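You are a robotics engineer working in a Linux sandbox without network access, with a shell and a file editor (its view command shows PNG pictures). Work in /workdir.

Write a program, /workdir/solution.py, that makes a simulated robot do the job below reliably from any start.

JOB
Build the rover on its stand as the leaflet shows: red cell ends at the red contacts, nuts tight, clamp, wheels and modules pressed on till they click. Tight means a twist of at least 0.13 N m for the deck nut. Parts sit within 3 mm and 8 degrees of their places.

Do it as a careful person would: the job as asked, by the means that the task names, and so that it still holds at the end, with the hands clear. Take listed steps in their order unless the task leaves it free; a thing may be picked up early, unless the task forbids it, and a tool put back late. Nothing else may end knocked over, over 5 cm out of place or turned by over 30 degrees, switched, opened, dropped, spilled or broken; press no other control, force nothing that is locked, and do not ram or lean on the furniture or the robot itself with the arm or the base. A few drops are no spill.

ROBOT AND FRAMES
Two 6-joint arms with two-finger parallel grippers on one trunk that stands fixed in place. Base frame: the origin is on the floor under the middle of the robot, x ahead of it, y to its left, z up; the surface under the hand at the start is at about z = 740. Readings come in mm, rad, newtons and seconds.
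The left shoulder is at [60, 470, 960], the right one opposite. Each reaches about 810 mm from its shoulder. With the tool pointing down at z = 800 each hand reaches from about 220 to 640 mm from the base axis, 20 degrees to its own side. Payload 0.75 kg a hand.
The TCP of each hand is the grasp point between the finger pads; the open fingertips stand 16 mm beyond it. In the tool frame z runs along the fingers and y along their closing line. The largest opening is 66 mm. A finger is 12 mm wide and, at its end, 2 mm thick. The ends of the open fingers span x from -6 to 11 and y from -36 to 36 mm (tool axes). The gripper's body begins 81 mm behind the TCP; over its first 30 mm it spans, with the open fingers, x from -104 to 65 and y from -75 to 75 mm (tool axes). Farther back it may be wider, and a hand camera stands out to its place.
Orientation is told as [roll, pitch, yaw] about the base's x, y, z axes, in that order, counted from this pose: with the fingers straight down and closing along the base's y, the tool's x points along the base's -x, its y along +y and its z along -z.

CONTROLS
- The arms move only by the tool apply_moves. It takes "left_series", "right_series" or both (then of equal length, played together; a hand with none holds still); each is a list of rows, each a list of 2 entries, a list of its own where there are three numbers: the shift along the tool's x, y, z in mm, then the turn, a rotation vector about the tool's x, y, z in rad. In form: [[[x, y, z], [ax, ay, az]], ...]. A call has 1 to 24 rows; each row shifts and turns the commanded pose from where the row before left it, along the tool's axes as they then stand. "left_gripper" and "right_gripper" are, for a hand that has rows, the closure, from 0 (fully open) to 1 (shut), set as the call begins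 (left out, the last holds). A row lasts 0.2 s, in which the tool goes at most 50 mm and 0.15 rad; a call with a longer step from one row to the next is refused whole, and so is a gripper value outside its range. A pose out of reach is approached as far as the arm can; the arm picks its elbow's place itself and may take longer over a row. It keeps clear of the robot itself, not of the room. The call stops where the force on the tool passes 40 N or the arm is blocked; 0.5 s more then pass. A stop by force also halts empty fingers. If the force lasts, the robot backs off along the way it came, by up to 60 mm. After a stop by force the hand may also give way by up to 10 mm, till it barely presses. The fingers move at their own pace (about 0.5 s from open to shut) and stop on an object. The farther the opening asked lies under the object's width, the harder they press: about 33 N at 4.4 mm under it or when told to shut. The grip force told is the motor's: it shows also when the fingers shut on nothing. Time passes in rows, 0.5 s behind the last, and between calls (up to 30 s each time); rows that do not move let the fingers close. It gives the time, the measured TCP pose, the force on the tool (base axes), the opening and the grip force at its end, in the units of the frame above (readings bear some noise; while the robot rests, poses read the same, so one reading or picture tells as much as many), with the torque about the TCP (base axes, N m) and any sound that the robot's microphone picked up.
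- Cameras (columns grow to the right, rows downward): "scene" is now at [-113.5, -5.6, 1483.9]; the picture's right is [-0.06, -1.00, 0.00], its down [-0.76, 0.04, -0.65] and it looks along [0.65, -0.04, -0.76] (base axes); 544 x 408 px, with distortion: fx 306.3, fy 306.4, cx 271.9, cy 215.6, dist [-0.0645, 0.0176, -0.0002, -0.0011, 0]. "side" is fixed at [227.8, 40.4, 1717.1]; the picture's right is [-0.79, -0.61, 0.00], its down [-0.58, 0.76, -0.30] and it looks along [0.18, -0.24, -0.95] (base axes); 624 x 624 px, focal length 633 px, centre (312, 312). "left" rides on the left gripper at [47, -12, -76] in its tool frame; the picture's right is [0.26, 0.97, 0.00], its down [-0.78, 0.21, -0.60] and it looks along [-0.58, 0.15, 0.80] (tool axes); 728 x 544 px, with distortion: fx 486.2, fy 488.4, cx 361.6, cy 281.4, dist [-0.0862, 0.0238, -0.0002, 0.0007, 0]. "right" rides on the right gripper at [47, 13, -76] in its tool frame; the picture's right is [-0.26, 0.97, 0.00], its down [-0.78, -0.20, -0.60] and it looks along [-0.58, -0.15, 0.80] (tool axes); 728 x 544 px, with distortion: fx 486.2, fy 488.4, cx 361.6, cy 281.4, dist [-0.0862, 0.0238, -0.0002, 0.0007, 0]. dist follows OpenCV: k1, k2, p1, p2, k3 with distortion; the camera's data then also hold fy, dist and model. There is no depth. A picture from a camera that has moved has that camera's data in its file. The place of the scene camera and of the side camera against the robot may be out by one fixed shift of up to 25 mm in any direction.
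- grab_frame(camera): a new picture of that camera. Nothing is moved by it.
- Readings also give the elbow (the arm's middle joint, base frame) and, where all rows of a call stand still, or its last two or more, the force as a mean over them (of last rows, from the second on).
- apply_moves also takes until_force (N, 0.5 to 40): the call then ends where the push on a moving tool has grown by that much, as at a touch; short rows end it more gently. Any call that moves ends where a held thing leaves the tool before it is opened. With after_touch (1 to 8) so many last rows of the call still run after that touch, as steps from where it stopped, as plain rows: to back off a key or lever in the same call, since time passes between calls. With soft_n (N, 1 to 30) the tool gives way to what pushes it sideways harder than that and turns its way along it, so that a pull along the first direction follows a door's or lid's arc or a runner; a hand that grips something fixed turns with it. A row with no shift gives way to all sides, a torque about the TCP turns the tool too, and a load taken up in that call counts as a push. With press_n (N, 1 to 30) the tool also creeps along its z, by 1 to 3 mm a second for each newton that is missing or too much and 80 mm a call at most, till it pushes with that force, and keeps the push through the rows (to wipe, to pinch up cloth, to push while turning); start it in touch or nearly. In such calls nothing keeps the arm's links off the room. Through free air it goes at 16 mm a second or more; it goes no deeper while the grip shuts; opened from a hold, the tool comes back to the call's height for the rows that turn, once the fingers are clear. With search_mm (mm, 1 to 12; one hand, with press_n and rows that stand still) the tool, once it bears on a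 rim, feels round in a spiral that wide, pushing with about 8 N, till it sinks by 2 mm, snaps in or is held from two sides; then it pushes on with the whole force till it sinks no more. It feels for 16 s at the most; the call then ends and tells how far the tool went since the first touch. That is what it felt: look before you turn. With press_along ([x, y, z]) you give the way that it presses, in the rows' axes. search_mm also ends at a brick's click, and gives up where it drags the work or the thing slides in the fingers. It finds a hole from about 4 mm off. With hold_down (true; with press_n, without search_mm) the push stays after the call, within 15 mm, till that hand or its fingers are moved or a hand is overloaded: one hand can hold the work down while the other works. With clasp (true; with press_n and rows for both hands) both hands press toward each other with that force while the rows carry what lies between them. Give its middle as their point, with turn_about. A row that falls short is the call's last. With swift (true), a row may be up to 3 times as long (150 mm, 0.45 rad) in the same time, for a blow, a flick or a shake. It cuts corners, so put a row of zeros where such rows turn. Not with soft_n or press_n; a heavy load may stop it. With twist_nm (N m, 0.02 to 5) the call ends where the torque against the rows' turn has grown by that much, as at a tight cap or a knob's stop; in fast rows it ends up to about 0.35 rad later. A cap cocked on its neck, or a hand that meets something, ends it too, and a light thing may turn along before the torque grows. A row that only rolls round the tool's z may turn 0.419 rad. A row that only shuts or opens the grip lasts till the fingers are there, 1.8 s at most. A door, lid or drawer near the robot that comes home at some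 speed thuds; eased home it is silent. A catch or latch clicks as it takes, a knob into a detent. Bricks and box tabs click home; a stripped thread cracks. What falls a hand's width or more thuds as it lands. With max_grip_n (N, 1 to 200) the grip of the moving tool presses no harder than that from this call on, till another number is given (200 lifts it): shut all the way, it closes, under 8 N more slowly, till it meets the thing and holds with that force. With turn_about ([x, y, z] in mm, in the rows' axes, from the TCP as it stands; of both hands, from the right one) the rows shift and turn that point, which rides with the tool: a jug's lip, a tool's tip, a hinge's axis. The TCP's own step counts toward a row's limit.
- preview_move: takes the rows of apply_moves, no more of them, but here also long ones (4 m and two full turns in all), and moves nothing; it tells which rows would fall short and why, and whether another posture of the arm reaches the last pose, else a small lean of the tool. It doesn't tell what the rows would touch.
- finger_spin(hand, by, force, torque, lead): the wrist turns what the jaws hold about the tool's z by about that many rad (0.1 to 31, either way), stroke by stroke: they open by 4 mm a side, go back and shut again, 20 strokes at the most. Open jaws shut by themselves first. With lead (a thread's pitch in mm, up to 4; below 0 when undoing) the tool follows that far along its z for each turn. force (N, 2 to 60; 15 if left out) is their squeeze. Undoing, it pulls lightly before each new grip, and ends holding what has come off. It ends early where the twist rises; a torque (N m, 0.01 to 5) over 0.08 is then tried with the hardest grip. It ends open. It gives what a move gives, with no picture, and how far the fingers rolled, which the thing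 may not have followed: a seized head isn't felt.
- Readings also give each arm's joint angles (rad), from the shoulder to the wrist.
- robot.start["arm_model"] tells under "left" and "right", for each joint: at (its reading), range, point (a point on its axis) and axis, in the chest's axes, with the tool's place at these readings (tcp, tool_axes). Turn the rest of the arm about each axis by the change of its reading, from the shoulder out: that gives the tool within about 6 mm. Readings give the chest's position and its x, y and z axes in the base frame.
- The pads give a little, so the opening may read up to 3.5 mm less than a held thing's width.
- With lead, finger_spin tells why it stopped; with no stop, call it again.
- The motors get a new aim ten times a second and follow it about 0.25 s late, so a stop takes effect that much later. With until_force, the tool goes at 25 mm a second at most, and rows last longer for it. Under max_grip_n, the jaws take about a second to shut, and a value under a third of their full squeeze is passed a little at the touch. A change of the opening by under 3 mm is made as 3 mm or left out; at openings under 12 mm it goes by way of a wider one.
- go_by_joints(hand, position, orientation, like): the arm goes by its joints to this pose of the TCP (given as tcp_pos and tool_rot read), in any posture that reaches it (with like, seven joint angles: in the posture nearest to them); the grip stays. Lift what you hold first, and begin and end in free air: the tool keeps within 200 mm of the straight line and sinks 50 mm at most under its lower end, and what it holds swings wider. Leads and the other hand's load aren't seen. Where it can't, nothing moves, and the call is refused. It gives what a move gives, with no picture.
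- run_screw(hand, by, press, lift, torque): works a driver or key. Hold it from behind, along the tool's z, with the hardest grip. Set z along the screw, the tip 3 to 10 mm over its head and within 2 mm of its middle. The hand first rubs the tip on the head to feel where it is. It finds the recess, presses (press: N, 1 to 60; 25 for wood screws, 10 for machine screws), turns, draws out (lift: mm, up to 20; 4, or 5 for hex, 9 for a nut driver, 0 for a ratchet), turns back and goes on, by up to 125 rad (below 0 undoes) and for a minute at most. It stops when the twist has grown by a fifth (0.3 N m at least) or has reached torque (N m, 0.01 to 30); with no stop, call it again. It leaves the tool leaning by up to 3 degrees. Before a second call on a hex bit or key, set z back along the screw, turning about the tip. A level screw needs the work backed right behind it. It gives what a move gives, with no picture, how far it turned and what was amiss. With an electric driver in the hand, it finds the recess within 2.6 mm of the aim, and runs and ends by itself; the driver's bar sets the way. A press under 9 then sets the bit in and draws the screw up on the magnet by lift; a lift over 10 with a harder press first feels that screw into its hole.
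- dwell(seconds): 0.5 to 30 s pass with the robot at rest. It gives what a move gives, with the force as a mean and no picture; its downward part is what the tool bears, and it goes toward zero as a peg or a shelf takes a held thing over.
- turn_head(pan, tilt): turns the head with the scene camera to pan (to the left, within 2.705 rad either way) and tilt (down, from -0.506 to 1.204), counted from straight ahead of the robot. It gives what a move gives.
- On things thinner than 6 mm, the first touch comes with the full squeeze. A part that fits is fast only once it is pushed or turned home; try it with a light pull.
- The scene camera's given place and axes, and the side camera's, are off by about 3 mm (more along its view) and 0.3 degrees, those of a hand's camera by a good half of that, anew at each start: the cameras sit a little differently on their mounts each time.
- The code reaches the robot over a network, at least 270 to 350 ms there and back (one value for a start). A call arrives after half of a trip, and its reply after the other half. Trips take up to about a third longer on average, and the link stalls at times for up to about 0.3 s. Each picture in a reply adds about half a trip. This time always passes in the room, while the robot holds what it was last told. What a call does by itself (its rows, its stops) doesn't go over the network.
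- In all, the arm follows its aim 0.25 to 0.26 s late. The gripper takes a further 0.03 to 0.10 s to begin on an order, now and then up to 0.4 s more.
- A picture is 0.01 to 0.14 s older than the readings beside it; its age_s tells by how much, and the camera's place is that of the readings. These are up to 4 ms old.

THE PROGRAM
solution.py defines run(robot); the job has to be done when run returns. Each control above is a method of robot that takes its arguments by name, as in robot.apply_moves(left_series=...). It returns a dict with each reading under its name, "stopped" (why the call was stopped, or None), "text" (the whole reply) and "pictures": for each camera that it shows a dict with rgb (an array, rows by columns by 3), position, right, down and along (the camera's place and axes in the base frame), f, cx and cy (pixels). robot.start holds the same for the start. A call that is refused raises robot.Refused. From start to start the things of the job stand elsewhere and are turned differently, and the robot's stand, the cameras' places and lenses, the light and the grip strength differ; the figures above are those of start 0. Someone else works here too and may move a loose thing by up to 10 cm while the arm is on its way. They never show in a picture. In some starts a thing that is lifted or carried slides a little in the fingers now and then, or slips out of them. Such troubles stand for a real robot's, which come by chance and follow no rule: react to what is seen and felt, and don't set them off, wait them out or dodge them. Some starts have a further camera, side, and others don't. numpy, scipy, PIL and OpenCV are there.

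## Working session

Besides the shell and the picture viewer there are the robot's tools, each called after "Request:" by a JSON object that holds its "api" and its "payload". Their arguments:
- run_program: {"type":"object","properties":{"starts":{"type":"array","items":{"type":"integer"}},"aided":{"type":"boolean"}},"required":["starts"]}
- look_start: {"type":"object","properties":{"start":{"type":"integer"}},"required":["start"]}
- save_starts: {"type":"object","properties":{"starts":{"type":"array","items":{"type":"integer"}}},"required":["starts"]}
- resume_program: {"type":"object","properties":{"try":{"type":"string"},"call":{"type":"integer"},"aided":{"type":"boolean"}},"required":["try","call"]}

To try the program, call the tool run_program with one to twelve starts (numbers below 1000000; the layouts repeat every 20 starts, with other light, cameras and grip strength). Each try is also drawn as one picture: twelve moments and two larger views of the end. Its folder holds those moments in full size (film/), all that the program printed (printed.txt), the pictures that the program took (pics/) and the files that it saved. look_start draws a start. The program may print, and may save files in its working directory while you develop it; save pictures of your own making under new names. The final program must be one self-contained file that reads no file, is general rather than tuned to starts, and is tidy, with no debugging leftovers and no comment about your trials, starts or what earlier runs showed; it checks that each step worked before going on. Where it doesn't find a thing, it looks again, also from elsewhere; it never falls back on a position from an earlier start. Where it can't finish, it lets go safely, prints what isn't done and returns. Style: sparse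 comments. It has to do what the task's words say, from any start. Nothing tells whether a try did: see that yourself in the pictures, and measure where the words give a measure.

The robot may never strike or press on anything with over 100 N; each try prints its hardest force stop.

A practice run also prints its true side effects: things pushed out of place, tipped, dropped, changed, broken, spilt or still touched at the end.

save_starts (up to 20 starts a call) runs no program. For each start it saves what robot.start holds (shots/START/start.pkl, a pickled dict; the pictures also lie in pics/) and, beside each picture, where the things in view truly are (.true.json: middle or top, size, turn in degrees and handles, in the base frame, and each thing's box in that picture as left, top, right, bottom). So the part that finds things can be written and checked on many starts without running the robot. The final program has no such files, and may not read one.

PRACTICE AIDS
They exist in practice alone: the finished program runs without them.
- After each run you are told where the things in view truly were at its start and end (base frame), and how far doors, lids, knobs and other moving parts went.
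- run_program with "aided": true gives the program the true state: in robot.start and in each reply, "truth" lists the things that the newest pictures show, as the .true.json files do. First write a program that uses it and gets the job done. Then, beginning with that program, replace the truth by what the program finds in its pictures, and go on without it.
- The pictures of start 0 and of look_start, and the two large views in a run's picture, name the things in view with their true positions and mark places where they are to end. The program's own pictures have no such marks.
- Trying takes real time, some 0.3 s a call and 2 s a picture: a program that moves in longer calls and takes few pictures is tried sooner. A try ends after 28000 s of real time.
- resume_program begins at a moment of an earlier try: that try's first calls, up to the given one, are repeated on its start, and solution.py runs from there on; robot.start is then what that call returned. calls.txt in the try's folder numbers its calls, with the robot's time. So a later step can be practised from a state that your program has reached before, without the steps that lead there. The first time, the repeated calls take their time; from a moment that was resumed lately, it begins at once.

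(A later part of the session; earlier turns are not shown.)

```bash
cd /workdir && cat src/i_work.py
```

```text
# ---------------------------------------------------------------- picking and placing

THREAD, LEAD = 5., .8 / 2 / PI


class Moved(Trouble):
    """A part is not where it was taken to be."""


class Seat:
    """A part's place on its host (None: the chassis).

    The part comes in against `way`; `entry` mm before its place its `tip` may first touch. It is pushed with up to
    `push` N, at a `slant` that keeps the rover from tipping. The `mark` is what it goes onto, as seen from the place.
    A nut stands `proud` of its place by the thread that is still to be run down.
    """

    def __init__(self, kind, T, entry, tip, push, host=None, mark=None, way=EZ, slant=0 * EZ):
        self.kind, self.T, self.entry, self.tip, self.push = kind, T, entry, tip, push
        self.host, self.mark, self.way, self.slant = host, mark, way, slant
        self.clicks = push > 20
        self.empty()

    def empty(self):
        self.part, self.done, self.proud = None, False, THREAD * (self.kind is NUT)


class Worker(Bench):
    def __init__(self, rig):
        super().__init__(rig)
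        self.shunned, self.planned, self.stuck = [], None, None

    def goal(self, seat):
        return (seat.host.part if seat.host else self.chassis).T @ shifted(seat.T, seat.proud * EZ)

    def steer(self, hand, tool, point=(0, 0, 10), way=EZ, levers=(15, 15), free=True, force=None):
        """One small move toward a tool pose; errors along a way count less."""
        R = hand.base[:3, :3]
        along = np.outer(way @ R, way @ R)
        across = np.eye(3) - along
        hand.arm.nudge(hand.joints(tool), point, block_diag(across + .4 * along, levers[0] * across + levers[1] * along),
                       free, None if force is None else force @ R)

    def glide(self, hand, tool, pace=12., free=True):
        """A straight move at an easy pace."""
        here, before = hand.tool(), hand.arm.q
        parts = np.linspace(0, 1, 2 + int(norm(tool[:3, 3] - here[:3, 3]) / 15))[1:]
        hand.arm.slide([hand.joints(blend(here, tool, f)) for f in parts], pace)
        if free:
            hand.arm.learn(before, True)

    def opening(self, part, tool, width):
        """A wide opening that still clears the things around."""
        relief = self.relief(part)
        for gap in (16, 12, 9, 7):
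            if crowding(relief, tool[None], width, min(width + gap + 1, WIDEST))[0] < 0:
                return min(width + gap, WIDEST)
        return width + 5

    def back_off(self, hand, distance=45.):
        here = hand.tool()
        for lean in (0, .5, 1):
            tool = shifted(here, unit(-here[:3, 2] + lean * EZ) * distance)
            if strain(hand, tool[None])[0] < np.inf:
                return self.glide(hand, tool, 15., False)
        self.glide(hand, here @ pose([0, 0, -15]), free=False)

    def lose(self, part, views=()):
        """Forgets where a part is and looks for it."""
        self.parts.remove(part)
        self.search_near(part.kind, part.T[:3, 3], views)
        raise Moved(f'the {part.kind.name} had moved')

    def pick(self, hand, part, g):
        grasps, arm = grasps_of(part.kind), hand.arm
        G, width, planned = grasps.poses[g], grasps.width[g], part.T
        self.use(hand)
        if arm.width < WIDEST - 3:
            arm.open_to(WIDEST, 1)
        for back in (part.kind.girth / 4 + 65, 32):
            tool = part.T @ G @ pose([0, 0, -back])
            if back > 40:
                self.go(hand, tool if strain(hand, tool[None])[0] < np.inf else part.T @ G @ pose([0, 0, -40]))
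            else:
                if crowding(self.relief(part), tool[None], WIDEST, WIDEST, 1)[0] > -2:
                    arm.open_to(width + 16, 1)
                self.glide(hand, tool, 20.)
            view = self.look(hand)
            if not self.review(part, view):
                self.back_off(hand)
                self.lose(part, [view])
            distance, turn = part.kind.off(part.T, planned)
            if distance > 6 or turn > .15:
                self.back_off(hand, 25)
                raise Moved(f'the {part.kind.name} lay otherwise')
        tool = part.T @ G
        if crowding(self.relief(part), tool[None], width, width + 4)[0] > 1.5:
            self.shunned.append(tool)
            raise Moved(f'no room round the {part.kind.name}')
        arm.open_to(self.opening(part, tool, width), 1)
        self.glide(hand, tool @ pose([0, 0, -13]))
        for back in (8, 3.5, 0, 0, 0):
            miss = change(hand.tool(), tool)
            if back or norm(miss[:3]) > .9:
                self.steer(hand, tool @ pose([0, 0, -back]), way=tool[:3, 2])
        note('at grasp', change(hand.tool(), tool), arm.force)
        arm.open_to(0, 4, max_grip_n=200)
        note('width', arm.width, width)
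        if not width - 5 < arm.width < width + 2:
            arm.open_to(width + 10)
            self.back_off(hand)
            part.views = []
            self.shunned.append(tool)
            raise Moved(f'the {part.kind.name} was not caught')
        self.take_up(hand, part, grasps.pinch[g])
        self.glide(hand, shifted(hand.tool(), EZ * max(25, self.relief().under(part.T[:3, 3], 3) + 12)), 8., False)

    def take_up(self, hand, part, pinch):
        """Notes how a part sits in the hand, squared and centred by the fingers."""
        middle, closing, width = part.kind.pinches[pinch]
        grip = inv(hand.tool()) @ part.T
        R, centre = grip[:3, :3], apply(grip, middle)
        across = EY - R[:, 2] * R[1, 2] if part.kind.round or part.kind is DECK else R @ closing * np.sign(R[1] @ closing)
        R = swing(across, EY) @ R
        hand.load, hand.pinch = part, (centre * [1, 0, 1], width)
        hand.grip = hand.first_grip = pose(centre * [1, 0, 1] - R @ middle, R)

    def feel_load(self, hand, view):
        """Finds in a view how the held part sits."""
        part, tool = hand.load, hand.tool()
        if hand.arm.width < hand.pinch[1] - 6:
            raise Stopped(f'the {part.kind.name} has left the fingers')
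        others = self.finder.fixed + self.bodies(part)
        A = adjoint(inv(hand.first_grip) @ pose(hand.pinch[0]))
        firm, slid = (Fit(part.kind.shape, tool @ hand.first_grip, A @ cov @ A.T, [view], others, worth=60)
                      for cov in (spread([.6, .9, .6], [.006, .015, .006]), spread([3, 1, 3], [.012, .12, .012])))
        note('load', firm.count, '%.2f %.2f' % (firm.share, slid.share), *[np.linalg.solve(A, change(tool @ hand.first_grip, f.T)) * [1, 1, 1, 1e3, 1e3, 1e3] for f in (firm, slid)])
        if slid.share > 1.2 * firm.share + .04 + 4 / (slid.count + 1):
            firm, hand.first_grip = slid, inv(tool) @ slid.T
        hand.grip = inv(tool) @ firm.T

    def sense(self, hand, seat):
        """One look at a seat and at the held part."""
        view = self.look(hand)
        if seat and seat.mark and not seat.part:
            goal, others = self.goal(seat), self.bodies(self.chassis, seat.host and seat.host.part)
            fit = Fit(seat.mark, goal, world_spread(goal, [.5, .5, .1], .001), [view], others, worth=40)
            note('mark', fit.count, '%.2f' % fit.share, fit.T[:3, 3] - goal[:3, 3])
            if fit.count > 12 and fit.share > .3:
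                seat.T = seat.T @ pose(change(goal, fit.T)[:3])
        if hand.load:
            self.feel_load(hand, view)
        return view

    def release(self, hand):
        part, arm, width = hand.load, hand.arm, hand.pinch[1]
        part.T, part.views, hand.load = hand.held, [], None
        arm.ease()
        arm.open_to(self.opening(part, hand.tool(), width - 2))
        self.back_off(hand, 40 + part.kind.girth / 4)
        arm.open_to(WIDEST, 1)

    def set_down(self, hand, T):
        """Lays the held part on the table, to take it anew."""
        part = hand.load
        self.go(hand, shifted(T, 28 * EZ) @ inv(hand.grip), 35.)
        self.sense(hand, None)
        tool = T @ inv(hand.grip)
        self.glide(hand, shifted(tool, 8 * EZ))
        for height in (4, 1, -1.5):
            self.steer(hand, shifted(tool, height * EZ), free=height > 2)
        self.release(hand)
        view = self.look(hand)
        part.merit = 0
        if not self.review(part, view):
            self.lose(part, [view])

    def over(self, hand, seat, height, aside=0.):
        """The tool pose that holds the part over its seat."""
        goal = seat.kind.nearest(self.goal(seat), self.planned)
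        return shifted(goal, seat.way * height + aside) @ inv(hand.grip)

    def tip(self, hand, seat):
        """The held part's tip in the tool's frame, its height over its place, and how far aside it is."""
        goal = seat.kind.nearest(self.goal(seat), hand.held)
        tip = -seat.tip * seat.way @ goal[:3, :3]
        off = apply(hand.held, tip) - apply(goal, tip)
        return apply(hand.grip, tip), off @ seat.way, off - seat.way * (off @ seat.way)

    def line_up(self, hand, seat, height, aside=0., free=True, force=None):
        size = seat.kind.size
        self.steer(hand, self.over(hand, seat, height, aside), self.tip(hand, seat)[0], seat.way,
                   (.6 * size, 3 if seat.kind.round else size), free, force)
        note('  to %.1f' % height, 0 if force is None else '%.1f' % norm(force), '%.2f' % self.tip(hand, seat)[1], self.tip(hand, seat)[2], hand.arm.force)
        return self.tip(hand, seat)[1]

    def enter(self, hand, seat):
        """Brings the held part into the mouth of its seat, feeling round for it if need be."""
        self.line_up(hand, seat, seat.entry + 6.5)
        self.sense(hand, seat)
        for over in (4, 1.7, -.5, -3):
            height = self.line_up(hand, seat, max(seat.entry + over, -.3), free=over > 1)
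        u = unit(np.cross(seat.way, EX))
        v = np.cross(seat.way, u)
        for k in range(18):
            if height < max(seat.entry - 2.5, .8):
                return True
            if k == 7:
                self.sense(hand, seat)
            aside = (u * np.cos(2.4 * k) + v * np.sin(2.4 * k)) * .45 * np.sqrt(k)
            force = (unit(aside - self.tip(hand, seat)[2]) - seat.way) * min(k / 2, 1.5)
            height = self.line_up(hand, seat, height - 1.5, aside, False, force)
        return False

    def home(self, hand, seat, clicks, slack):
        return self.rig.clicks > clicks if seat.clicks else self.tip(hand, seat)[1] < slack

    def drive(self, hand, seat, clicks):
        """Pushes an entered part on, harder and harder, till it is home or goes no farther."""
        _, height, aside = self.tip(hand, seat)
        force = 0.
        if height > 14:
            self.glide(hand, self.over(hand, seat, 7), 6., False)
            height = self.tip(hand, seat)[1]
        while force < 2 * seat.push and height > -7 and norm(self.tip(hand, seat)[2]) < 5:
            if self.home(hand, seat, clicks, .8) or force and hand.base[:3, :3] @ hand.arm.force @ seat.way > seat.push:
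                break
            before, advance = height, np.clip(height + .3, 1, 3)
            try:
                height = self.line_up(hand, seat, height - advance, aside / 2, False, force * (seat.slant - seat.way))
            except Stopped:
                break
            if before - height < .3 * advance or height < 0:
                force += max(1.5, seat.push / 7)
        if force:
            hand.arm.ease()

    def insert(self, hand, seat):
        """Puts the held part into its seat; draws it out and tries anew while it doesn't go home."""
        self.go(hand, self.over(hand, seat, seat.entry + 24) @ pose([-10 * (seat.kind is NUT), 0, 0]), 35.)
        clicks, width = self.rig.clicks, hand.pinch[1]
        for _ in range(3):
            self.sense(hand, seat)
            tool = self.over(hand, seat, 0)[None]
            if strain(hand, tool, -.02)[0] == np.inf or crowding(self.relief(), tool, width, width)[0] > 3:
                note('awkward', strain(hand, tool, -.02), crowding(self.relief(), tool, width, width))
                return False
            self.glide(hand, self.over(hand, seat, seat.entry + 10))
            for _ in range(2 * self.enter(hand, seat)):
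                self.drive(hand, seat, clicks)
                self.sense(hand, seat)
                note('seated', self.rig.clicks > clicks, self.tip(hand, seat)[1:])
                if self.home(hand, seat, clicks, 1.7):
                    return True
            self.glide(hand, shifted(hand.tool(), seat.way * (seat.entry + 18 - self.tip(hand, seat)[1])), 6., False)
        return False

    def inspect(self, hand, seat, part):
        """Whether a part that was let go lies in its seat."""
        view, kind = self.sense(hand, seat), part.kind
        goal = kind.nearest(self.goal(seat), part.T)
        others = self.finder.fixed + self.bodies(part)
        fits = [Fit(kind.shape, T, world_spread(T, shift, turn), [view], others)
                for T, shift, turn in ((goal, [.5, .5, .3], .01), (part.T, 2., .06))]
        note('inspect', *[(f.count, round(f.share, 2), change(goal, f.T) * [1, 1, 1, 1e3, 1e3, 1e3]) for f in fits])
        fit = fits[int(fits[1].score > 1.3 * fits[0].score + 5)]
        part.T = fit.T
        distance, turn = kind.off(fit.T, goal)
        return fit.share > .18 and distance < 2.5 and turn < .12

    def confirm(self, hand, seat, part):
        """Looks at a seat, if need be from other sides too, till its part is seen in it."""
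        for k in range(3):
            if k:
                hand = self.turn_to(self.goal(seat)[:3, 3], 170, along=unit(rz(2.5 * k) @ [.35, 0, -1] - seat.way))
            if self.inspect(hand, seat, part):
                return True
        return False

    def stroke(self, hand, tools, grip):
        """Turns a nut along the tool poses and goes back; tells the twist that the wrist has felt."""
        arm, pad = hand.arm, (PAD_X, 0, 13)

        def stray(tool):
            return norm(apply(hand.tool(), pad) - apply(tool, pad))
        for _ in range(4):
            if stray(tools[0]) > 1.1:
                self.steer(hand, tools[0], pad)
        path = [hand.joints(T) for T in tools]
        arm.slide(path[1:], 10., wait=5, width=0, max_grip_n=grip)
        twist, held = arm.torque[5] / tools[0][2, 2], stray(tools[-1]) < 6 and 18.5 < arm.width < 24
        note('stroke', len(tools) - 1, grip, apply(hand.tool(), pad) - apply(tools[-1], pad), 'twist %.3f w %.1f' % (twist, arm.width), arm.force)
        if not held:
            arm.open_to(34)
            raise Stopped('the fingers came off the nut')
        arm.slide(path[-2::-1], 10., wait=3, width=29)
        return twist

    def screw_down(self, seat):
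        """Runs a nut down with a light grip. Then tightens it in short strokes, till a firm grip slips on it."""
        part = seat.part
        hand, tools = plan_stroke(self.hands, self.relief(part), self.goal(seat)[:3, 3] - seat.proud * EZ)
        note('stroke plan', hand.arm.name, len(tools), tools[0][:3, 2])
        self.use(hand)
        hand.arm.open_to(WIDEST, 1)
        self.go(hand, pose(self.goal(seat)[:3, 3] + 30 * EZ) @ tools[0])
        self.gauge(hand, seat)
        tools = pose(self.goal(seat)[:3, 3] - seat.proud * EZ) @ tools
        hand.arm.open_to(29, 1)
        self.glide(hand, shifted(tools[0], (seat.proud + 7) * EZ))
        self.glide(hand, shifted(tools[0], seat.proud * EZ), 5.)
        while seat.proud > .25:
            heights = [h for h in seat.proud - LEAD * STRIDE * np.arange(len(tools)) if h > .2]
            self.stroke(hand, [shifted(T, EZ * max(h - 1, 0)) for T, h in zip(tools, heights)], 8)
            seat.proud, part.T = heights[-1], self.goal(seat)
        twists = []
        while len(twists) < 24 and (len(twists) < 6 or np.median(twists[-3:]) < .15):
            twists.append(self.stroke(hand, tools[:5], 23))
        seat.proud, part.T = 0., self.goal(seat)
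        self.back_off(hand, 35)
        hand.arm.open_to(WIDEST, 1)
        self.gauge(hand, seat)
        seat.done = not seat.proud and np.median(twists[-3:]) > .1

    def gauge(self, hand, seat):
        """Sees that a nut is on its stud, and about as high as reckoned."""
        part, goal = seat.part, self.goal(seat)
        fit = Fit(NUT.shape, goal, world_spread(goal, [.4, .4, 2], .01), [self.look(hand)], self.finder.fixed + self.bodies(part))
        higher = fit.T[2, 3] - goal[2, 3]
        note('gauge', fit.count, '%.2f' % fit.share, fit.T[:3, 3] - goal[:3, 3])
        if fit.share < .2:
            self.recheck(hand, seat)
            raise Moved('the nut was not seen from there')
        if abs(higher) > 2:
            seat.proud = float(np.clip(seat.proud + higher - 1, 0, THREAD))

    def recheck(self, hand, seat):
        """Empties a seat whose part is not seen in it any more."""
        part = seat.part
        if not self.confirm(hand, seat, part):
            seat.empty()
            part.seat = None
            self.lose(part)

    def see_face(self, wheel):
        """A wheel's hub can only be told from its cap in a view from the side."""
        centre, axis = wheel.T[:3, 3], wheel.T[:3, 2]
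        if all(abs(unit(v.T[:3, 3] - centre) @ axis) < .5 or norm(v.T[:3, 3] - centre) > 260 for v in wheel.views):
            view = self.look(self.turn_to(centre, 190, along=unit(-axis * np.sign(axis @ centre) - EZ)))
            if not self.review(wheel, view):
                self.lose(wheel, [view])

    def recover(self):
        """Frees a hand that was stopped; puts back what it holds, or looks for what it has lost."""
        hand, way, self.stuck = self.active, self.stuck.way, None
        part = hand.load
        if part and hand.arm.width > hand.pinch[1] - 6:
            near = norm(hand.held[:3, 3] - self.planned[:3, 3]) < 25
            self.glide(hand, shifted(hand.tool(), 25 * (way if near else EZ)), 8., False)
            return self.set_down(hand, part.T)
        if part:
            part.T, hand.load = hand.held, None
        hand.arm.open_to(max(hand.arm.width, 20) + 6)
        self.back_off(hand, 30)
        if part:
            self.lose(part)

    def choose(self, seat):
        """The nearest part for a seat that can be brought there, and the plan for it."""
        goal, why = self.goal(seat), Trouble(f'no {seat.kind.name} is to be seen')
        if all(p.seat for p in self.parts if p.kind is seat.kind):
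            self.survey(seat.kind)
        for part in sorted([p for p in self.parts if p.kind is seat.kind and not p.seat],
                           key=lambda p: norm(p.T[:3, 3] - goal[:3, 3])):
            if part.kind is WHEEL:
                self.see_face(part)
            try:
                return part, plan_carry(self.hands, self.relief(part), part.kind, part.T, goal,
                                        seat.way * (seat.entry + 24), self.shunned)
            except Trouble as trouble:
                why = trouble
        raise why

    def bring(self, seat):
        """Moves a part one step on toward a seat."""
        part, (hand, g, start, self.planned, final) = self.choose(seat)
        part.T, G = start, grasps_of(part.kind).poses[g]
        note('plan', part.kind.name, hand.arm.name, final, plan_carry.note, (part.T @ G)[:3, 2], (self.planned @ G)[:3, 2], self.planned[:3, 3], G[:3, 3])
        self.pick(hand, part, g)
        if not final:
            return self.set_down(hand, self.planned)
        if not self.insert(hand, seat):
            self.shunned.append(start @ G)
            return self.set_down(hand, part.T)
        self.release(hand)
        seat.part, part.seat = part, seat
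        self.recheck(hand, seat)
        seat.done = not seat.proud
        if part.kind is DECK:
            self.top = part
        self.finder.ground = Relief([(MAT, ORIGIN)] + self.bodies(*[p for p in self.parts if not p.seat]))

    def fill(self, seat):
        self.shunned = []
        for _ in range(12):
            try:
                if self.stuck:
                    self.recover()
                self.screw_down(seat) if seat.part else self.bring(seat)
            except (Trouble, np.linalg.LinAlgError) as why:
                print(f'{seat.kind.name}: {why}')
                note('TROUBLE', why)
                self.stuck = seat if isinstance(why, Stopped) or self.active.load else None
            if seat.done:
                return note('DONE', seat.kind.name)
        raise Trouble(f'the {seat.kind.name} could not be fitted')


def seats():
    """The places of all parts, in the leaflet's order."""
    shaft = Shape(rod((0, 0), (-2.3, 9.5), 3, WHITE) + rod((0, 0), (8.2, 15.5), 4.9, YELLOW), bevel=.8)
    motors = [Seat(MOTOR, pose([44, 40 * s, 35.1], rx(PI * (s > 0))), 13, 11, 8) for s in BOTH]
    clamp = Seat(CLAMP, pose([44.05, 0, 51.1]), 6.5, 5, 32)
    wheels = [Seat(WHEEL, pose([0, -25.5, 0], rx(-PI / 2)), 10.3, 8, 30, motor, shaft, s * EY, -.3 * EZ)
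              for s, motor in zip(BOTH, motors)]
    cells = [Seat(CELL, pose([x, 0, 33.1], rx(-red * PI / 2)), 15, 9, 9) for x, red in CELL_SEATS.items()]
    spacers = [Seat(SPACER, pose([*at, 41.1]), 42.5, 17, 5, mark=Shape(stud((0, 0), 41.1))) for at in STUDS]
    deck = Seat(DECK, pose([0, 0, 60.1]), 8.5, 2, 8)
    nuts = [Seat(NUT, pose([*at, 68.1]), 2.2, 8, 3, mark=Shape(stud((0, 0), 68.1 + THREAD))) for at in STUDS]
    modules = [Seat(kind, pose(at), entry, at[2], 32, deck, slant=.25 * EX * (kind is RANGE)) for kind, at, entry in (
        (CONTROLLER, (43, 0, 13.5), 4.4), (DRIVER, (-9, 33, 13.5), 4.4), (SOUNDER, (-9, -34, 11.5), 5),
        (RANGE, (-57.6, 0, 25), 5.9))]
    return [*motors, clamp, *wheels, *cells, *spacers, deck, *nuts, *modules]
```

```bash
cd /workdir && cat src/a_geom.py src/b_shape.py src/c_vision.py
```

```text
"""Builds the rover kit on its stand.

The station and the parts are described by boxes and cylinders. Their edges are fitted to the hand
cameras' pictures, which gives the true pose of the hand and of every part in the station's frame.
Lengths are in mm, angles in rad.
"""
import itertools
from functools import lru_cache

import cv2
import numpy as np
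from scipy.linalg import block_diag
from scipy.spatial import ConvexHull
from scipy.spatial.transform import Rotation

cv2.setNumThreads(1)
PI = np.pi
EX, EY, EZ = np.eye(3)
DOWN, ORIGIN = np.diag([-1., 1., -1.]), np.eye(4)


class Trouble(Exception):
    """A step did not work out."""


class Stopped(Trouble):
    """The robot ended a move by itself."""


# ---------------------------------------------------------------- geometry

def rx(a):
    c, s = np.cos(a), np.sin(a)
    return np.array([[1, 0, 0], [0, c, -s], [0, s, c]])


def ry(a):
    c, s = np.cos(a), np.sin(a)
    return np.array([[c, 0, s], [0, 1, 0], [-s, 0, c]])


def rz(a):
    c, s = np.cos(a), np.sin(a)
    return np.array([[c, -s, 0], [s, c, 0], [0, 0, 1]])


def pose(p=(0, 0, 0), R=None):
    T = np.eye(4)
    T[:3, 3] = p
    if R is not None:
        T[:3, :3] = R
    return T


def inv(T):
    return pose(-T[:3, :3].T @ T[:3, 3], T[:3, :3].T)


def apply(T, P):
    return np.asarray(P, float) @ T[:3, :3].T + T[:3, 3]


def shifted(T, d):
    return pose(T[:3, 3] + d, T[:3, :3])


def norm(v):
    return np.linalg.norm(v, axis=-1)


def unit(v):
    return v / np.maximum(norm(v), 1e-9)[..., None]


def wrap(a, period=2 * PI):
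    return (a + period / 2) % period - period / 2


def rotation(v):
    return cv2.Rodrigues(np.asarray(v, float))[0]


def rotvec(R):
    return Rotation.from_matrix(R).as_rotvec()


def step(d):
    """Pose of a small motion [shift, rotation vector]."""
    return pose(d[:3], rotation(d[3:]))


def change(A, B):
    """The motion, in A's axes, that takes A to B."""
    D = inv(A) @ B
    return np.r_[D[:3, 3], rotvec(D[:3, :3])]


def blend(A, B, f):
    return A @ step(change(A, B) * f)


def adjoint(T):
    """Carries a small motion from T's own axes to those that T is given in."""
    R = T[:3, :3]
    return np.block([[R, np.cross(T[:3, 3], R.T).T], [np.zeros((3, 3)), R]])


def spread(shift, turn):
    return np.diag(np.r_[np.ones(3) * shift, np.ones(3) * turn] ** 2)


def sliding(shift, lever):
    """Covariance of a level slide."""
    return spread([shift, shift, .01], [1e-5, 1e-5, shift / lever])


def heading(v):
    return np.arctan2(v[1], v[0])


def angle(a, b):
    return np.arccos(np.clip(unit(np.asarray(a, float)) @ unit(np.asarray(b, float)), -1, 1))


def swing(a, b):
    """The least rotation that takes direction a to direction b."""
    axis = np.cross(a, b)
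    if norm(axis) < 1e-6:
        axis = np.cross(a, EX if abs(a[0]) < .9 else EY)
    return rotation(unit(axis) * angle(a, b))


# ---------------------------------------------------------------- shapes

BOX, ROD, LINE = range(3)
AXES = {'x': ry(PI / 2), 'y': rx(-PI / 2), 'z': np.eye(3)}


def box(x, y, z, colour, turn=0.):
    lo, hi = np.sort([x, y, z], axis=1).T
    return [(BOX, (lo + hi) / 2, rz(turn), (hi - lo) / 2, colour)]


def rod(at, span, radius, colour, axis='z'):
    """A cylinder along an axis; `at` holds its two other coordinates."""
    centre = np.insert(np.array(at, float), 'xyz'.index(axis), np.mean(span))
    return [(ROD, centre, AXES[axis], np.array([radius, radius, abs(span[1] - span[0]) / 2]), colour)]


def plate(x, y, z, r, colour):
    inner_x, inner_y = (x[0] + r, x[1] - r), (y[0] + r, y[1] - r)
    corners = [rod(at, z, r, colour)[0] for at in itertools.product(inner_x, inner_y)]
    return box(inner_x, y, z, colour) + box(x, inner_y, z, colour) + corners


def turned(solids, R):
    return [(kind, R @ centre, R @ axes, half, colour) for kind, centre, axes, half, colour in solids]


def line(a, b, z, colour):
    a, b = np.array([*a, z], float), np.array([*b, z], float)
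    return [(LINE, (a + b) / 2, rz(heading(b - a)), np.array([norm(b - a) / 2, 0, 0]), colour)]


def outline(x, y, colour, corner=6):
    return sum([line((u, y[0] + corner), (u, y[1] - corner), 0, colour) for u in x]
               + [line((x[0] + corner, v), (x[1] - corner, v), 0, colour) for v in y], [])


class Shape:
    """A union of solids, with points sampled along their bevelled edges. Blunt solids have no edges to go by."""
    PITCH = 1.2

    def __init__(self, solids, blunt=(), bevel=0.):
        self.kind, self.centre, self.axes, self.half, self.colour = (np.array(c) for c in zip(*solids, *blunt))
        self.sharp = np.arange(len(self.kind)) < len(solids)
        rows = [np.c_[np.full(len(e), i), np.arange(len(e)), e]
                for i in range(len(solids)) for e in self._edges(self.kind[i], self.half[i])]
        rows = np.vstack(rows)
        self.owner, self.rank = rows[:, 0].astype(int), rows[:, 1].astype(int)
        axes, self.bevel = self.axes[self.owner], np.minimum(bevel, .3 * self.half.min(1))[self.owner]
        self.points = self.centre[self.owner] + np.einsum('nij,nj->ni', axes, rows[:, 2:5])
        self.along, self.face_a, self.face_b = (np.einsum('nij,nj->ni', axes, rows[:, k:k + 3]) for k in (5, 8, 11))
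        P = np.vstack([self.corners(i) for i in range(len(self.kind))])
        self.hull = P[ConvexHull(P).vertices]

    def corners(self, i):
        rim = [(np.cos(t), np.sin(t)) for t in np.arange(24) * PI / 12]
        outline_ = rim if self.kind[i] == ROD else itertools.product((-1, 1), (-1, 1))
        return np.array([(x, y, z) for x, y in outline_ for z in (-1, 1)]) * self.half[i] @ self.axes[i].T + self.centre[i]

    def _run(self, half):
        n = int((2 * half - .8) / self.PITCH)
        return (np.arange(n) - (n - 1) / 2) * self.PITCH

    def _edges(self, kind, h):
        def pack(*columns):
            return np.hstack(np.broadcast_arrays(*columns))
        eye = np.eye(3)
        if kind == LINE:
            yield pack(np.outer(self._run(h[0]), EX), EX, EZ, EZ)
        elif kind == BOX:
            for k, a, b in itertools.product(range(3), (-1, 1), (-1, 1)):
                u, v = a * eye[k - 1], b * eye[k - 2]
                if h[k] > 1.1:
                    yield pack(np.outer(self._run(h[k]), eye[k]) + (u + v) * h, eye[k], u, v)
        else:
            t = np.linspace(0, 2 * PI, max(12, int(2 * PI * h[0] / self.PITCH)), endpoint=False)
            out = np.c_[np.cos(t), np.sin(t), 0 * t]
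            for end in (-1, 1) if h[2] > .1 else (1,):
                yield pack(out * h[0] + end * h[2] * EZ, np.cross(EZ, out), out, end * EZ)

    def edges(self, eye):
        """Points, tangents, owners and ranks of the edges that face an eye, and how their bevels shift them."""
        a, b = (((eye - self.points) * face).sum(1) for face in (self.face_a, self.face_b))
        share = np.where(np.minimum(a, b) > 0, .5, (a > b) == (a + b > 0))[:, None]
        inset = -self.bevel[:, None] * (share * self.face_a + (1 - share) * self.face_b)
        found = [[column[np.maximum(a, b) > 0] for column in (self.points, self.along, self.owner, self.rank, inset)]]
        for i in np.flatnonzero(self.sharp & (self.kind == ROD) & (self.half[:, 2] > 1.1)):
            e, r = (eye - self.centre[i]) @ self.axes[i], self.half[i, 0]
            if norm(e[:2]) > 1.5 * r:
                run = self._run(self.half[i, 2])
                for side in (-1, 1):
                    t = heading(e) + side * np.arccos(r / norm(e[:2]))
                    P = (np.outer(run, EZ) + [r * np.cos(t), r * np.sin(t), 0]) @ self.axes[i].T + self.centre[i]
                    found.append((P, 0 * P + self.axes[i][:, 2], np.full(len(P), i), np.arange(len(P)), 0 * P))
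        return [np.concatenate(c) for c in zip(*found)]


class Scene:
    """Placed shapes, for casting rays and measuring clearances."""

    def __init__(self, bodies):
        columns = []
        for n, (shape, T) in enumerate(bodies):
            k = shape.kind != LINE
            columns.append((shape.kind[k], apply(T, shape.centre[k]), T[:3, :3] @ shape.axes[k], shape.half[k],
                            shape.colour[k], np.full(k.sum(), n), np.flatnonzero(k)))
        self.kind, self.centre, self.axes, self.half, self.colour, self.body, self.index = (
            np.concatenate(c) for c in zip(*columns))
        self.radius = norm(self.half)

    def cast(self, eye, rays):
        """Range, solid (-1: none) and surface normal of the first hit of unit rays."""
        to = self.centre - eye
        ray, solid = np.nonzero(rays @ to.T > np.where(norm(to) > self.radius, np.sqrt(
            np.maximum((to ** 2).sum(1) - self.radius ** 2, 0)), -1e9))
        o = np.einsum('nji,nj->ni', self.axes, -to)[solid]
        d = np.einsum('nji,nj->ni', self.axes[solid], rays[ray])
        d[np.abs(d) < 1e-9] = 1e-9
        h, round_ = self.half[solid], self.kind[solid] == ROD
        near, far = -o / d - h / np.abs(d), -o / d + h / np.abs(d)
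        a, b = d[:, 0] ** 2 + d[:, 1] ** 2, o[:, 0] * d[:, 0] + o[:, 1] * d[:, 1]
        root = b * b - a * (o[:, 0] ** 2 + o[:, 1] ** 2 - h[:, 0] ** 2)
        root = np.sign(root) * np.sqrt(np.abs(root))
        near[round_, :2], far[round_, :2] = ((-b - root) / a)[round_, None], ((-b + root) / a)[round_, None]
        t = near.max(1)
        hits = np.flatnonzero((t < far.min(1)) & (t > 0))
        hits = hits[np.argsort(-t[hits])]
        first = np.full(len(rays), -1)
        first[ray[hits]] = hits
        met = first >= 0
        k = first[met]
        face = near[k].argmax(1)
        n = -np.eye(3)[face] * np.sign(d[k])
        wall = round_[k] & (face < 2)
        n[wall] = unit((o[k] + d[k] * t[k, None]) * [1, 1, 0])[wall]
        reach, which, normal = np.full(len(rays), 1e4), np.full(len(rays), -1), np.tile(EZ, (len(rays), 1))
        reach[met], which[met], normal[met] = t[k], solid[k], np.einsum('nij,nj->ni', self.axes[solid[k]], n)
        return reach, which, normal

    def distance(self, P, limit=30.):
        """Distance of each point from the nearest solid (negative inside), up to a limit."""
        gap = (P ** 2).sum(1)[:, None] - 2 * P @ self.centre.T + (self.centre ** 2).sum(1)
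        point, solid = np.nonzero(gap < (self.radius + limit) ** 2)
        q = np.einsum('nji,nj->ni', self.axes[solid], P[point] - self.centre[solid])
        round_ = self.kind[solid] == ROD
        q[round_, 0] = norm(q[round_, :2])
        q = np.abs(q) - self.half[solid]
        q[round_, 1] = -1e3
        out = np.full(len(P), float(limit))
        np.minimum.at(out, point, norm(np.maximum(q, 0)) + np.minimum(q.max(1), 0))
        return out


# ---------------------------------------------------------------- pictures

TONES = np.array([[1 / 3, 1 / 3, 1 / 3], [1., -1, 0], [0, -1, 1.]])


def tones(rgb):
    """Log brightness and two log colour ratios."""
    return np.log(np.asarray(rgb, np.float32) + 14) @ TONES.T.astype(np.float32)


def sample(image, uv):
    flat = uv.reshape(-1, 2).astype(np.float32)
    rows = np.resize(flat, (len(flat) // 512 + 1, 512, 2))
    out = cv2.remap(image, rows, None, cv2.INTER_LINEAR, borderMode=cv2.BORDER_REPLICATE)
    return out.reshape(-1, *image.shape[2:])[:len(flat)].reshape(*uv.shape[:-1], *image.shape[2:]).astype(np.float32)


class View:
    """A picture; T is its camera's pose in the frame that things are looked for in."""

    def __init__(self, picture):
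        self.rgb = cv2.GaussianBlur(np.ascontiguousarray(picture['rgb']), (0, 0), .7)
        self.focal = np.array([picture['f'], picture.get('fy', picture['f'])])
        self.middle = np.array([picture['cx'], picture['cy']])
        self.dist = np.array(picture.get('dist', np.zeros(5)), float)
        axes = np.array([picture['right'], picture['down'], picture['along']]).T
        self.T = pose(picture['position'], Rotation.from_matrix(axes).as_matrix())
        self.free = np.zeros(self.rgb.shape[:2], np.uint8)
        self.free[3:-3, 3:-3] = 1

    def pixel(self, X):
        """Pixels of points given in the camera's axes."""
        z = np.maximum(X[..., 2], 1.)
        x, y = X[..., 0] / z, X[..., 1] / z
        k1, k2, p1, p2, k3 = self.dist
        r = np.minimum(x * x + y * y, 1.5)
        return np.stack([x * k + 2 * p1 * x * y + p2 * (r + 2 * x * x),
                         y * k + 2 * p2 * x * y + p1 * (r + 2 * y * y)], -1) * self.focal + self.middle

    def project(self, P):
        return self.pixel(apply(inv(self.T), P))

    def rays(self, uv):
        K = np.array([[self.focal[0], 0, self.middle[0]], [0, self.focal[1], self.middle[1]], [0, 0, 1]])
        xy = cv2.undistortPoints(np.asarray(uv, float).reshape(-1, 1, 2), K, self.dist)[:, 0]
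        return unit(np.c_[xy, np.ones(len(xy))]) @ self.T[:3, :3].T

    def on_level(self, uv, z):
        d = self.rays(uv)
        return self.T[:3, 3] + d * ((z - self.T[2, 3]) / d[:, 2:])

    def shows(self, uv):
        u, v = np.moveaxis(np.clip(uv, 0, np.array(self.free.shape[::-1]) - 1).round().astype(int), -1, 0)
        return self.free[v, u] > 0


def shaded(scene, which, normal):
    return scene.colour[which] * (.5 + .5 * np.clip(normal[:, 2:], -.2, 1))


class Edges:
    """The visible edge points of one placed shape, each with the like edges that lie near it in a picture."""
    KEPT, FINEST = 4, .28

    def __init__(self, view, shape, T, others, reach, most=900, pitch=4.):
        eye = view.T[:3, 3]
        P, along, owner, rank, inset = shape.edges(apply(inv(T), eye))
        to_camera = inv(view.T) @ T
        X = apply(to_camera, P)
        stride = np.maximum(1, np.round(pitch * X[:, 2] / view.focal[0] / shape.PITCH))
        keep = np.flatnonzero((X[:, 2] > 20) & (rank % stride == 0) & view.shows(view.pixel(X)))
        keep = keep[np.linspace(0, len(keep) - 1, min(len(keep), int(2.5 * most))).astype(int)]
        P, along, owner, inset = P[keep], along[keep], owner[keep], inset[keep]
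        sight = apply(T, P) - eye
        far = norm(sight)
        side = np.cross(unit(sight), along @ T[:3, :3].T)
        good = norm(side) > .3
        side = unit(side) * (far / view.focal[0])[:, None]
        scene = Scene([(shape, T)] + list(others))
        thin = shape.kind[owner] == LINE
        on_own, colours = thin, []
        for s in (-.35, .35, -.9, .9):
            hit, which, normal = scene.cast(eye, unit(sight + s * side))
            own = (which >= 0) & (scene.body[which] == 0) & (scene.index[which] == owner)
            good &= own | (hit > far - (1.5 if abs(s) < .5 else 6))
            on_own = on_own | own & (abs(s) < .5)
            colours.append(tones(shaded(scene, which, normal)))
        expect = np.where(thin[:, None], tones(shape.colour[owner]), colours[3]) - colours[2]
        good &= on_own & (norm(expect) > .1)
        keep = np.flatnonzero(good)
        keep = keep[np.linspace(0, len(keep) - 1, min(len(keep), most)).astype(int)]
        self.points, self.owner, thin, self.expect = (P + inset)[keep], owner[keep], thin[keep], expect[keep]
        X = apply(to_camera, self.points)
        self.uv = view.pixel(X)
        slope = np.stack([view.pixel(X + .01 * axis) - self.uv for axis in to_camera[:3, :3].T], -1) / .01
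        tangent = unit(np.einsum('nij,nj->ni', slope, along[keep]))
        self.normal = np.c_[-tangent[:, 1], tangent[:, 0]]
        self.normal *= np.sign(np.einsum('ni,nij,nj->n', self.normal, slope, side[keep] @ T[:3, :3]))[:, None]
        coarse = np.maximum(1, self.FINEST * view.focal[0] / X[:, 2:])
        pull = np.einsum('ni,nij->nj', self.normal / coarse, slope)
        self.normal *= coarse
        self.J = np.c_[pull, np.cross(self.points, pull)]
        self._search(view, tangent, thin, reach)

    def _search(self, view, tangent, thin, reach):
        s = np.arange(-reach - 4, reach + 5)
        across = self.uv[:, None] + s[:, None] * self.normal[:, None]
        rgb = sum(sample(view.rgb, across + k * tangent[:, None]) for k in (-1.5, 0, 1.5)) / 3
        tone = tones(rgb)

        def filtered(v):
            rise = v[:, 4:-2] - v[:, 2:-4] + .5 * (v[:, 5:-1] - v[:, 1:-5])
            return np.where(thin[:, None, None], 2 * v[:, 3:-3] - v[:, 6:] - v[:, :-6], rise)
        seen, plain = filtered(tone), filtered(rgb)
        size = norm(self.expect)[:, None]
        match = (seen * self.expect[:, None]).sum(2) / size
        mid = match[:, 1:-1]
        alike = np.maximum(mid, 0) / (norm(seen[:, 1:-1]) + 1e-6)
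        merit = alike ** 2 * mid ** 2 / (mid ** 2 + (.04 + .15 * np.minimum(size, 1)) ** 2)
        merit *= (mid >= match[:, :-2]) & (mid > match[:, 2:]) & view.shows(across[:, 4:-4])
        best = np.argsort(-merit, 1)[:, :self.KEPT]
        self.merit = np.take_along_axis(merit, best, 1)
        rows = np.arange(len(best))[:, None]
        a, b, c = ((plain[rows, best + k] * plain[rows, best + 1]).sum(2) for k in range(3))
        self.offset = best - reach + np.clip((a - c) / np.minimum(2 * (a - 2 * b + c), -1e-6), -.9, .9)


class Fit:
    """Pose of a shape that agrees best with the pictures, starting from T with covariance cov (its own axes).

    The edge points together count for no more than `worth` independent ones.
    """
    NOISE = 1.6

    def __init__(self, shape, T, cov, views, others=(), tries=1200, most=900, worth=1e4):
        self.T, start = T, T
        stiff = np.linalg.inv(cov)
        self.info, self.count, self.score, self.share = np.zeros((6, 6)), 0, 0., 0.
        for first in (True, False, False):
            sets = [Edges(v, shape, self.T, others, 5, most) for v in views]
            J = np.vstack([e.J for e in sets])
            if len(J) < 8:
                return
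            reach = int(np.clip(2.5 * np.sqrt(np.percentile(((J @ cov) * J).sum(1), 70)), 5, 36))
            if first and reach > 5:
                sets = [Edges(v, shape, self.T, others, reach, most) for v in views]
            offset, merit = np.vstack([e.offset for e in sets]), np.vstack([e.merit for e in sets])
            before, excess = change(start, self.T), max(1, len(J) / worth)
            seeds = self._seeds(J, offset, merit, cov, reach, tries) if first else [np.zeros(6)]
            results = [self._settle(J, offset, merit, stiff * excess, before, d, first) for d in seeds]
            self.score, d, weight = max(results, key=lambda r: r[0])
            self.T = self.T @ step(d)
            self.info = J.T @ (J * weight[:, None]) / self.NOISE ** 2 / max(excess, len(J) / 120)
            self.count, self.share = len(J), weight.mean()
            if not first and np.percentile(np.abs(J @ d), 90) < 1:
                break

    @staticmethod
    def _seeds(J, offset, merit, cov, reach, tries):
        few = np.linspace(0, len(J) - 1, min(len(J), 300)).astype(int)
        grid = np.arange(-reach - 1, reach + 2)
        table = (merit[few, :, None] * np.exp(-.5 * ((grid - offset[few, :, None]) / (1 + reach / 10)) ** 2)).max(1)
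        table[:, [0, -1]] = 0
        z = np.random.default_rng(0).normal(size=(tries, 6)) * np.linspace(0, 1.3, tries)[:, None] ** .3
        d = z @ np.linalg.cholesky(cov).T
        moved = J[few] @ d.T
        score = np.take_along_axis(table, np.clip(moved.round().astype(int) + reach + 1, 0, len(grid) - 1), 1).sum(0)
        seeds = [np.zeros(6)]
        for _ in range(7):
            k = score.argmax()
            seeds.append(d[k])
            score[np.abs(moved - moved[:, k:k + 1]).mean(0) < 1 + reach / 12] = -1
        return seeds

    def _settle(self, J, offset, merit, stiff, before, d, wide):
        for width in (3.5, 2.8, 2.2, 1.7, 1.3, 1., 1.) if wide else (1.5, 1.2, 1., .9, .9):
            miss = offset - (J @ d)[:, None]
            like = merit / (1 + (miss / width) ** 2 / 2) ** 2
            pick = like.argmax(1)[:, None]
            weight, aim = np.take_along_axis(like, pick, 1)[:, 0], np.take_along_axis(offset, pick, 1)[:, 0]
            w = weight / (self.NOISE * width) ** 2
            d = np.linalg.solve(J.T @ (J * w[:, None]) + stiff, J.T @ (w * aim) - stiff @ before)
        return weight.sum() - (d + before) @ stiff @ (d + before) * .5, d, weight


def misfit(seen, expected, hue=.06, darker=.36, brighter=.2):
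    """How badly tones agree with the expected ones."""
    d = seen - expected
    off = (d[..., 1] ** 2 + d[..., 2] ** 2) / (hue + .2 * norm(expected[..., 1:])) ** 2
    return np.log1p((off + (d[..., 0] / np.where(d[..., 0] < 0, darker, brighter)) ** 2) / 2)


def unlikeness(seen, rgb, white):
    """Misfit of tones with a colour that may be paled by glare, or mirror the light if it is bright."""
    rgb = np.asarray(rgb, np.float32)
    plain, pale, mirror = (misfit(seen, tones(np.minimum(c, white)))
                           for c in (rgb, rgb + 34, rgb * np.where(rgb[..., :1] > 150, 2.3, .7)))
    return np.minimum(np.minimum(plain, 2.5), .15 + np.minimum(pale, mirror))


def skin(shape, T, eye, n=16):
    """Points of a placed shape that an eye sees, their colours, and the area that each stands for."""
    R = swing(EZ, T[:3, 3] - eye)
    X = (apply(T, shape.hull) - eye) @ R
    flat = X[:, :2] / np.maximum(X[:, 2:], 1)
    low, size = flat.min(0), np.ptp(flat, axis=0)
    grid = (np.indices((n, n)).reshape(2, -1).T + .5) / n * size + low
    rays = unit(np.c_[grid, np.ones(n * n)]) @ R.T
    scene = Scene([(shape, T)])
    reach, which, normal = scene.cast(eye, rays)
    met = which >= 0
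    return ((eye + rays * reach[:, None])[met], shaded(scene, which, normal)[met],
            size.prod() * (norm(T[:3, 3] - eye) / n) ** 2)


def rough_fit(shape, cov, view):
    """Where near the origin the grey, green and blue of a large shape agree best with a picture."""
    P, expected, _ = skin(shape, np.eye(4), view.T[:3, 3] * [1, 1, 0] + [0, 0, 2000], 130)
    rng, seen, expected = np.random.default_rng(0), tones(view.rgb), tones(expected)
    chance = norm(view.project(P) - view.middle) < 1.2 * norm(view.middle)
    chances = [(norm(expected - tones(colour)) < .05) * (chance + .01) for colour in (GREY, GREEN, BLUE)]
    keep = np.concatenate([rng.choice(len(P), count, p=p / p.sum()) for p, count in zip(chances, (300, 200, 150))])
    P, expected, stiff, middle = P[keep], expected[keep], np.linalg.inv(cov), np.zeros(6)
    for count in [3000] + [400] * 10:
        d = rng.multivariate_normal(middle, cov, count)
        uv = view.project(P @ Rotation.from_rotvec(d[:, 3:]).as_matrix().transpose(0, 2, 1) + d[:, None, :3])
        tone, shown = sample(seen, uv), view.shows(uv)
        white = ((tone - expected) * shown[..., None]).sum(1, keepdims=True) / (shown.sum(1)[:, None, None] + 1)
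        merit = .8 - misfit(tone - white, expected, .12, .5, .3)
        score = (merit * shown).sum(1) - ((d @ stiff) * d).sum(1)
        best = d[np.argsort(-score)[:20]]
        middle, cov = best[:5].mean(0), .15 * cov + 1.2 * np.cov(best.T)
    return step(middle), score.max() / len(P)
```

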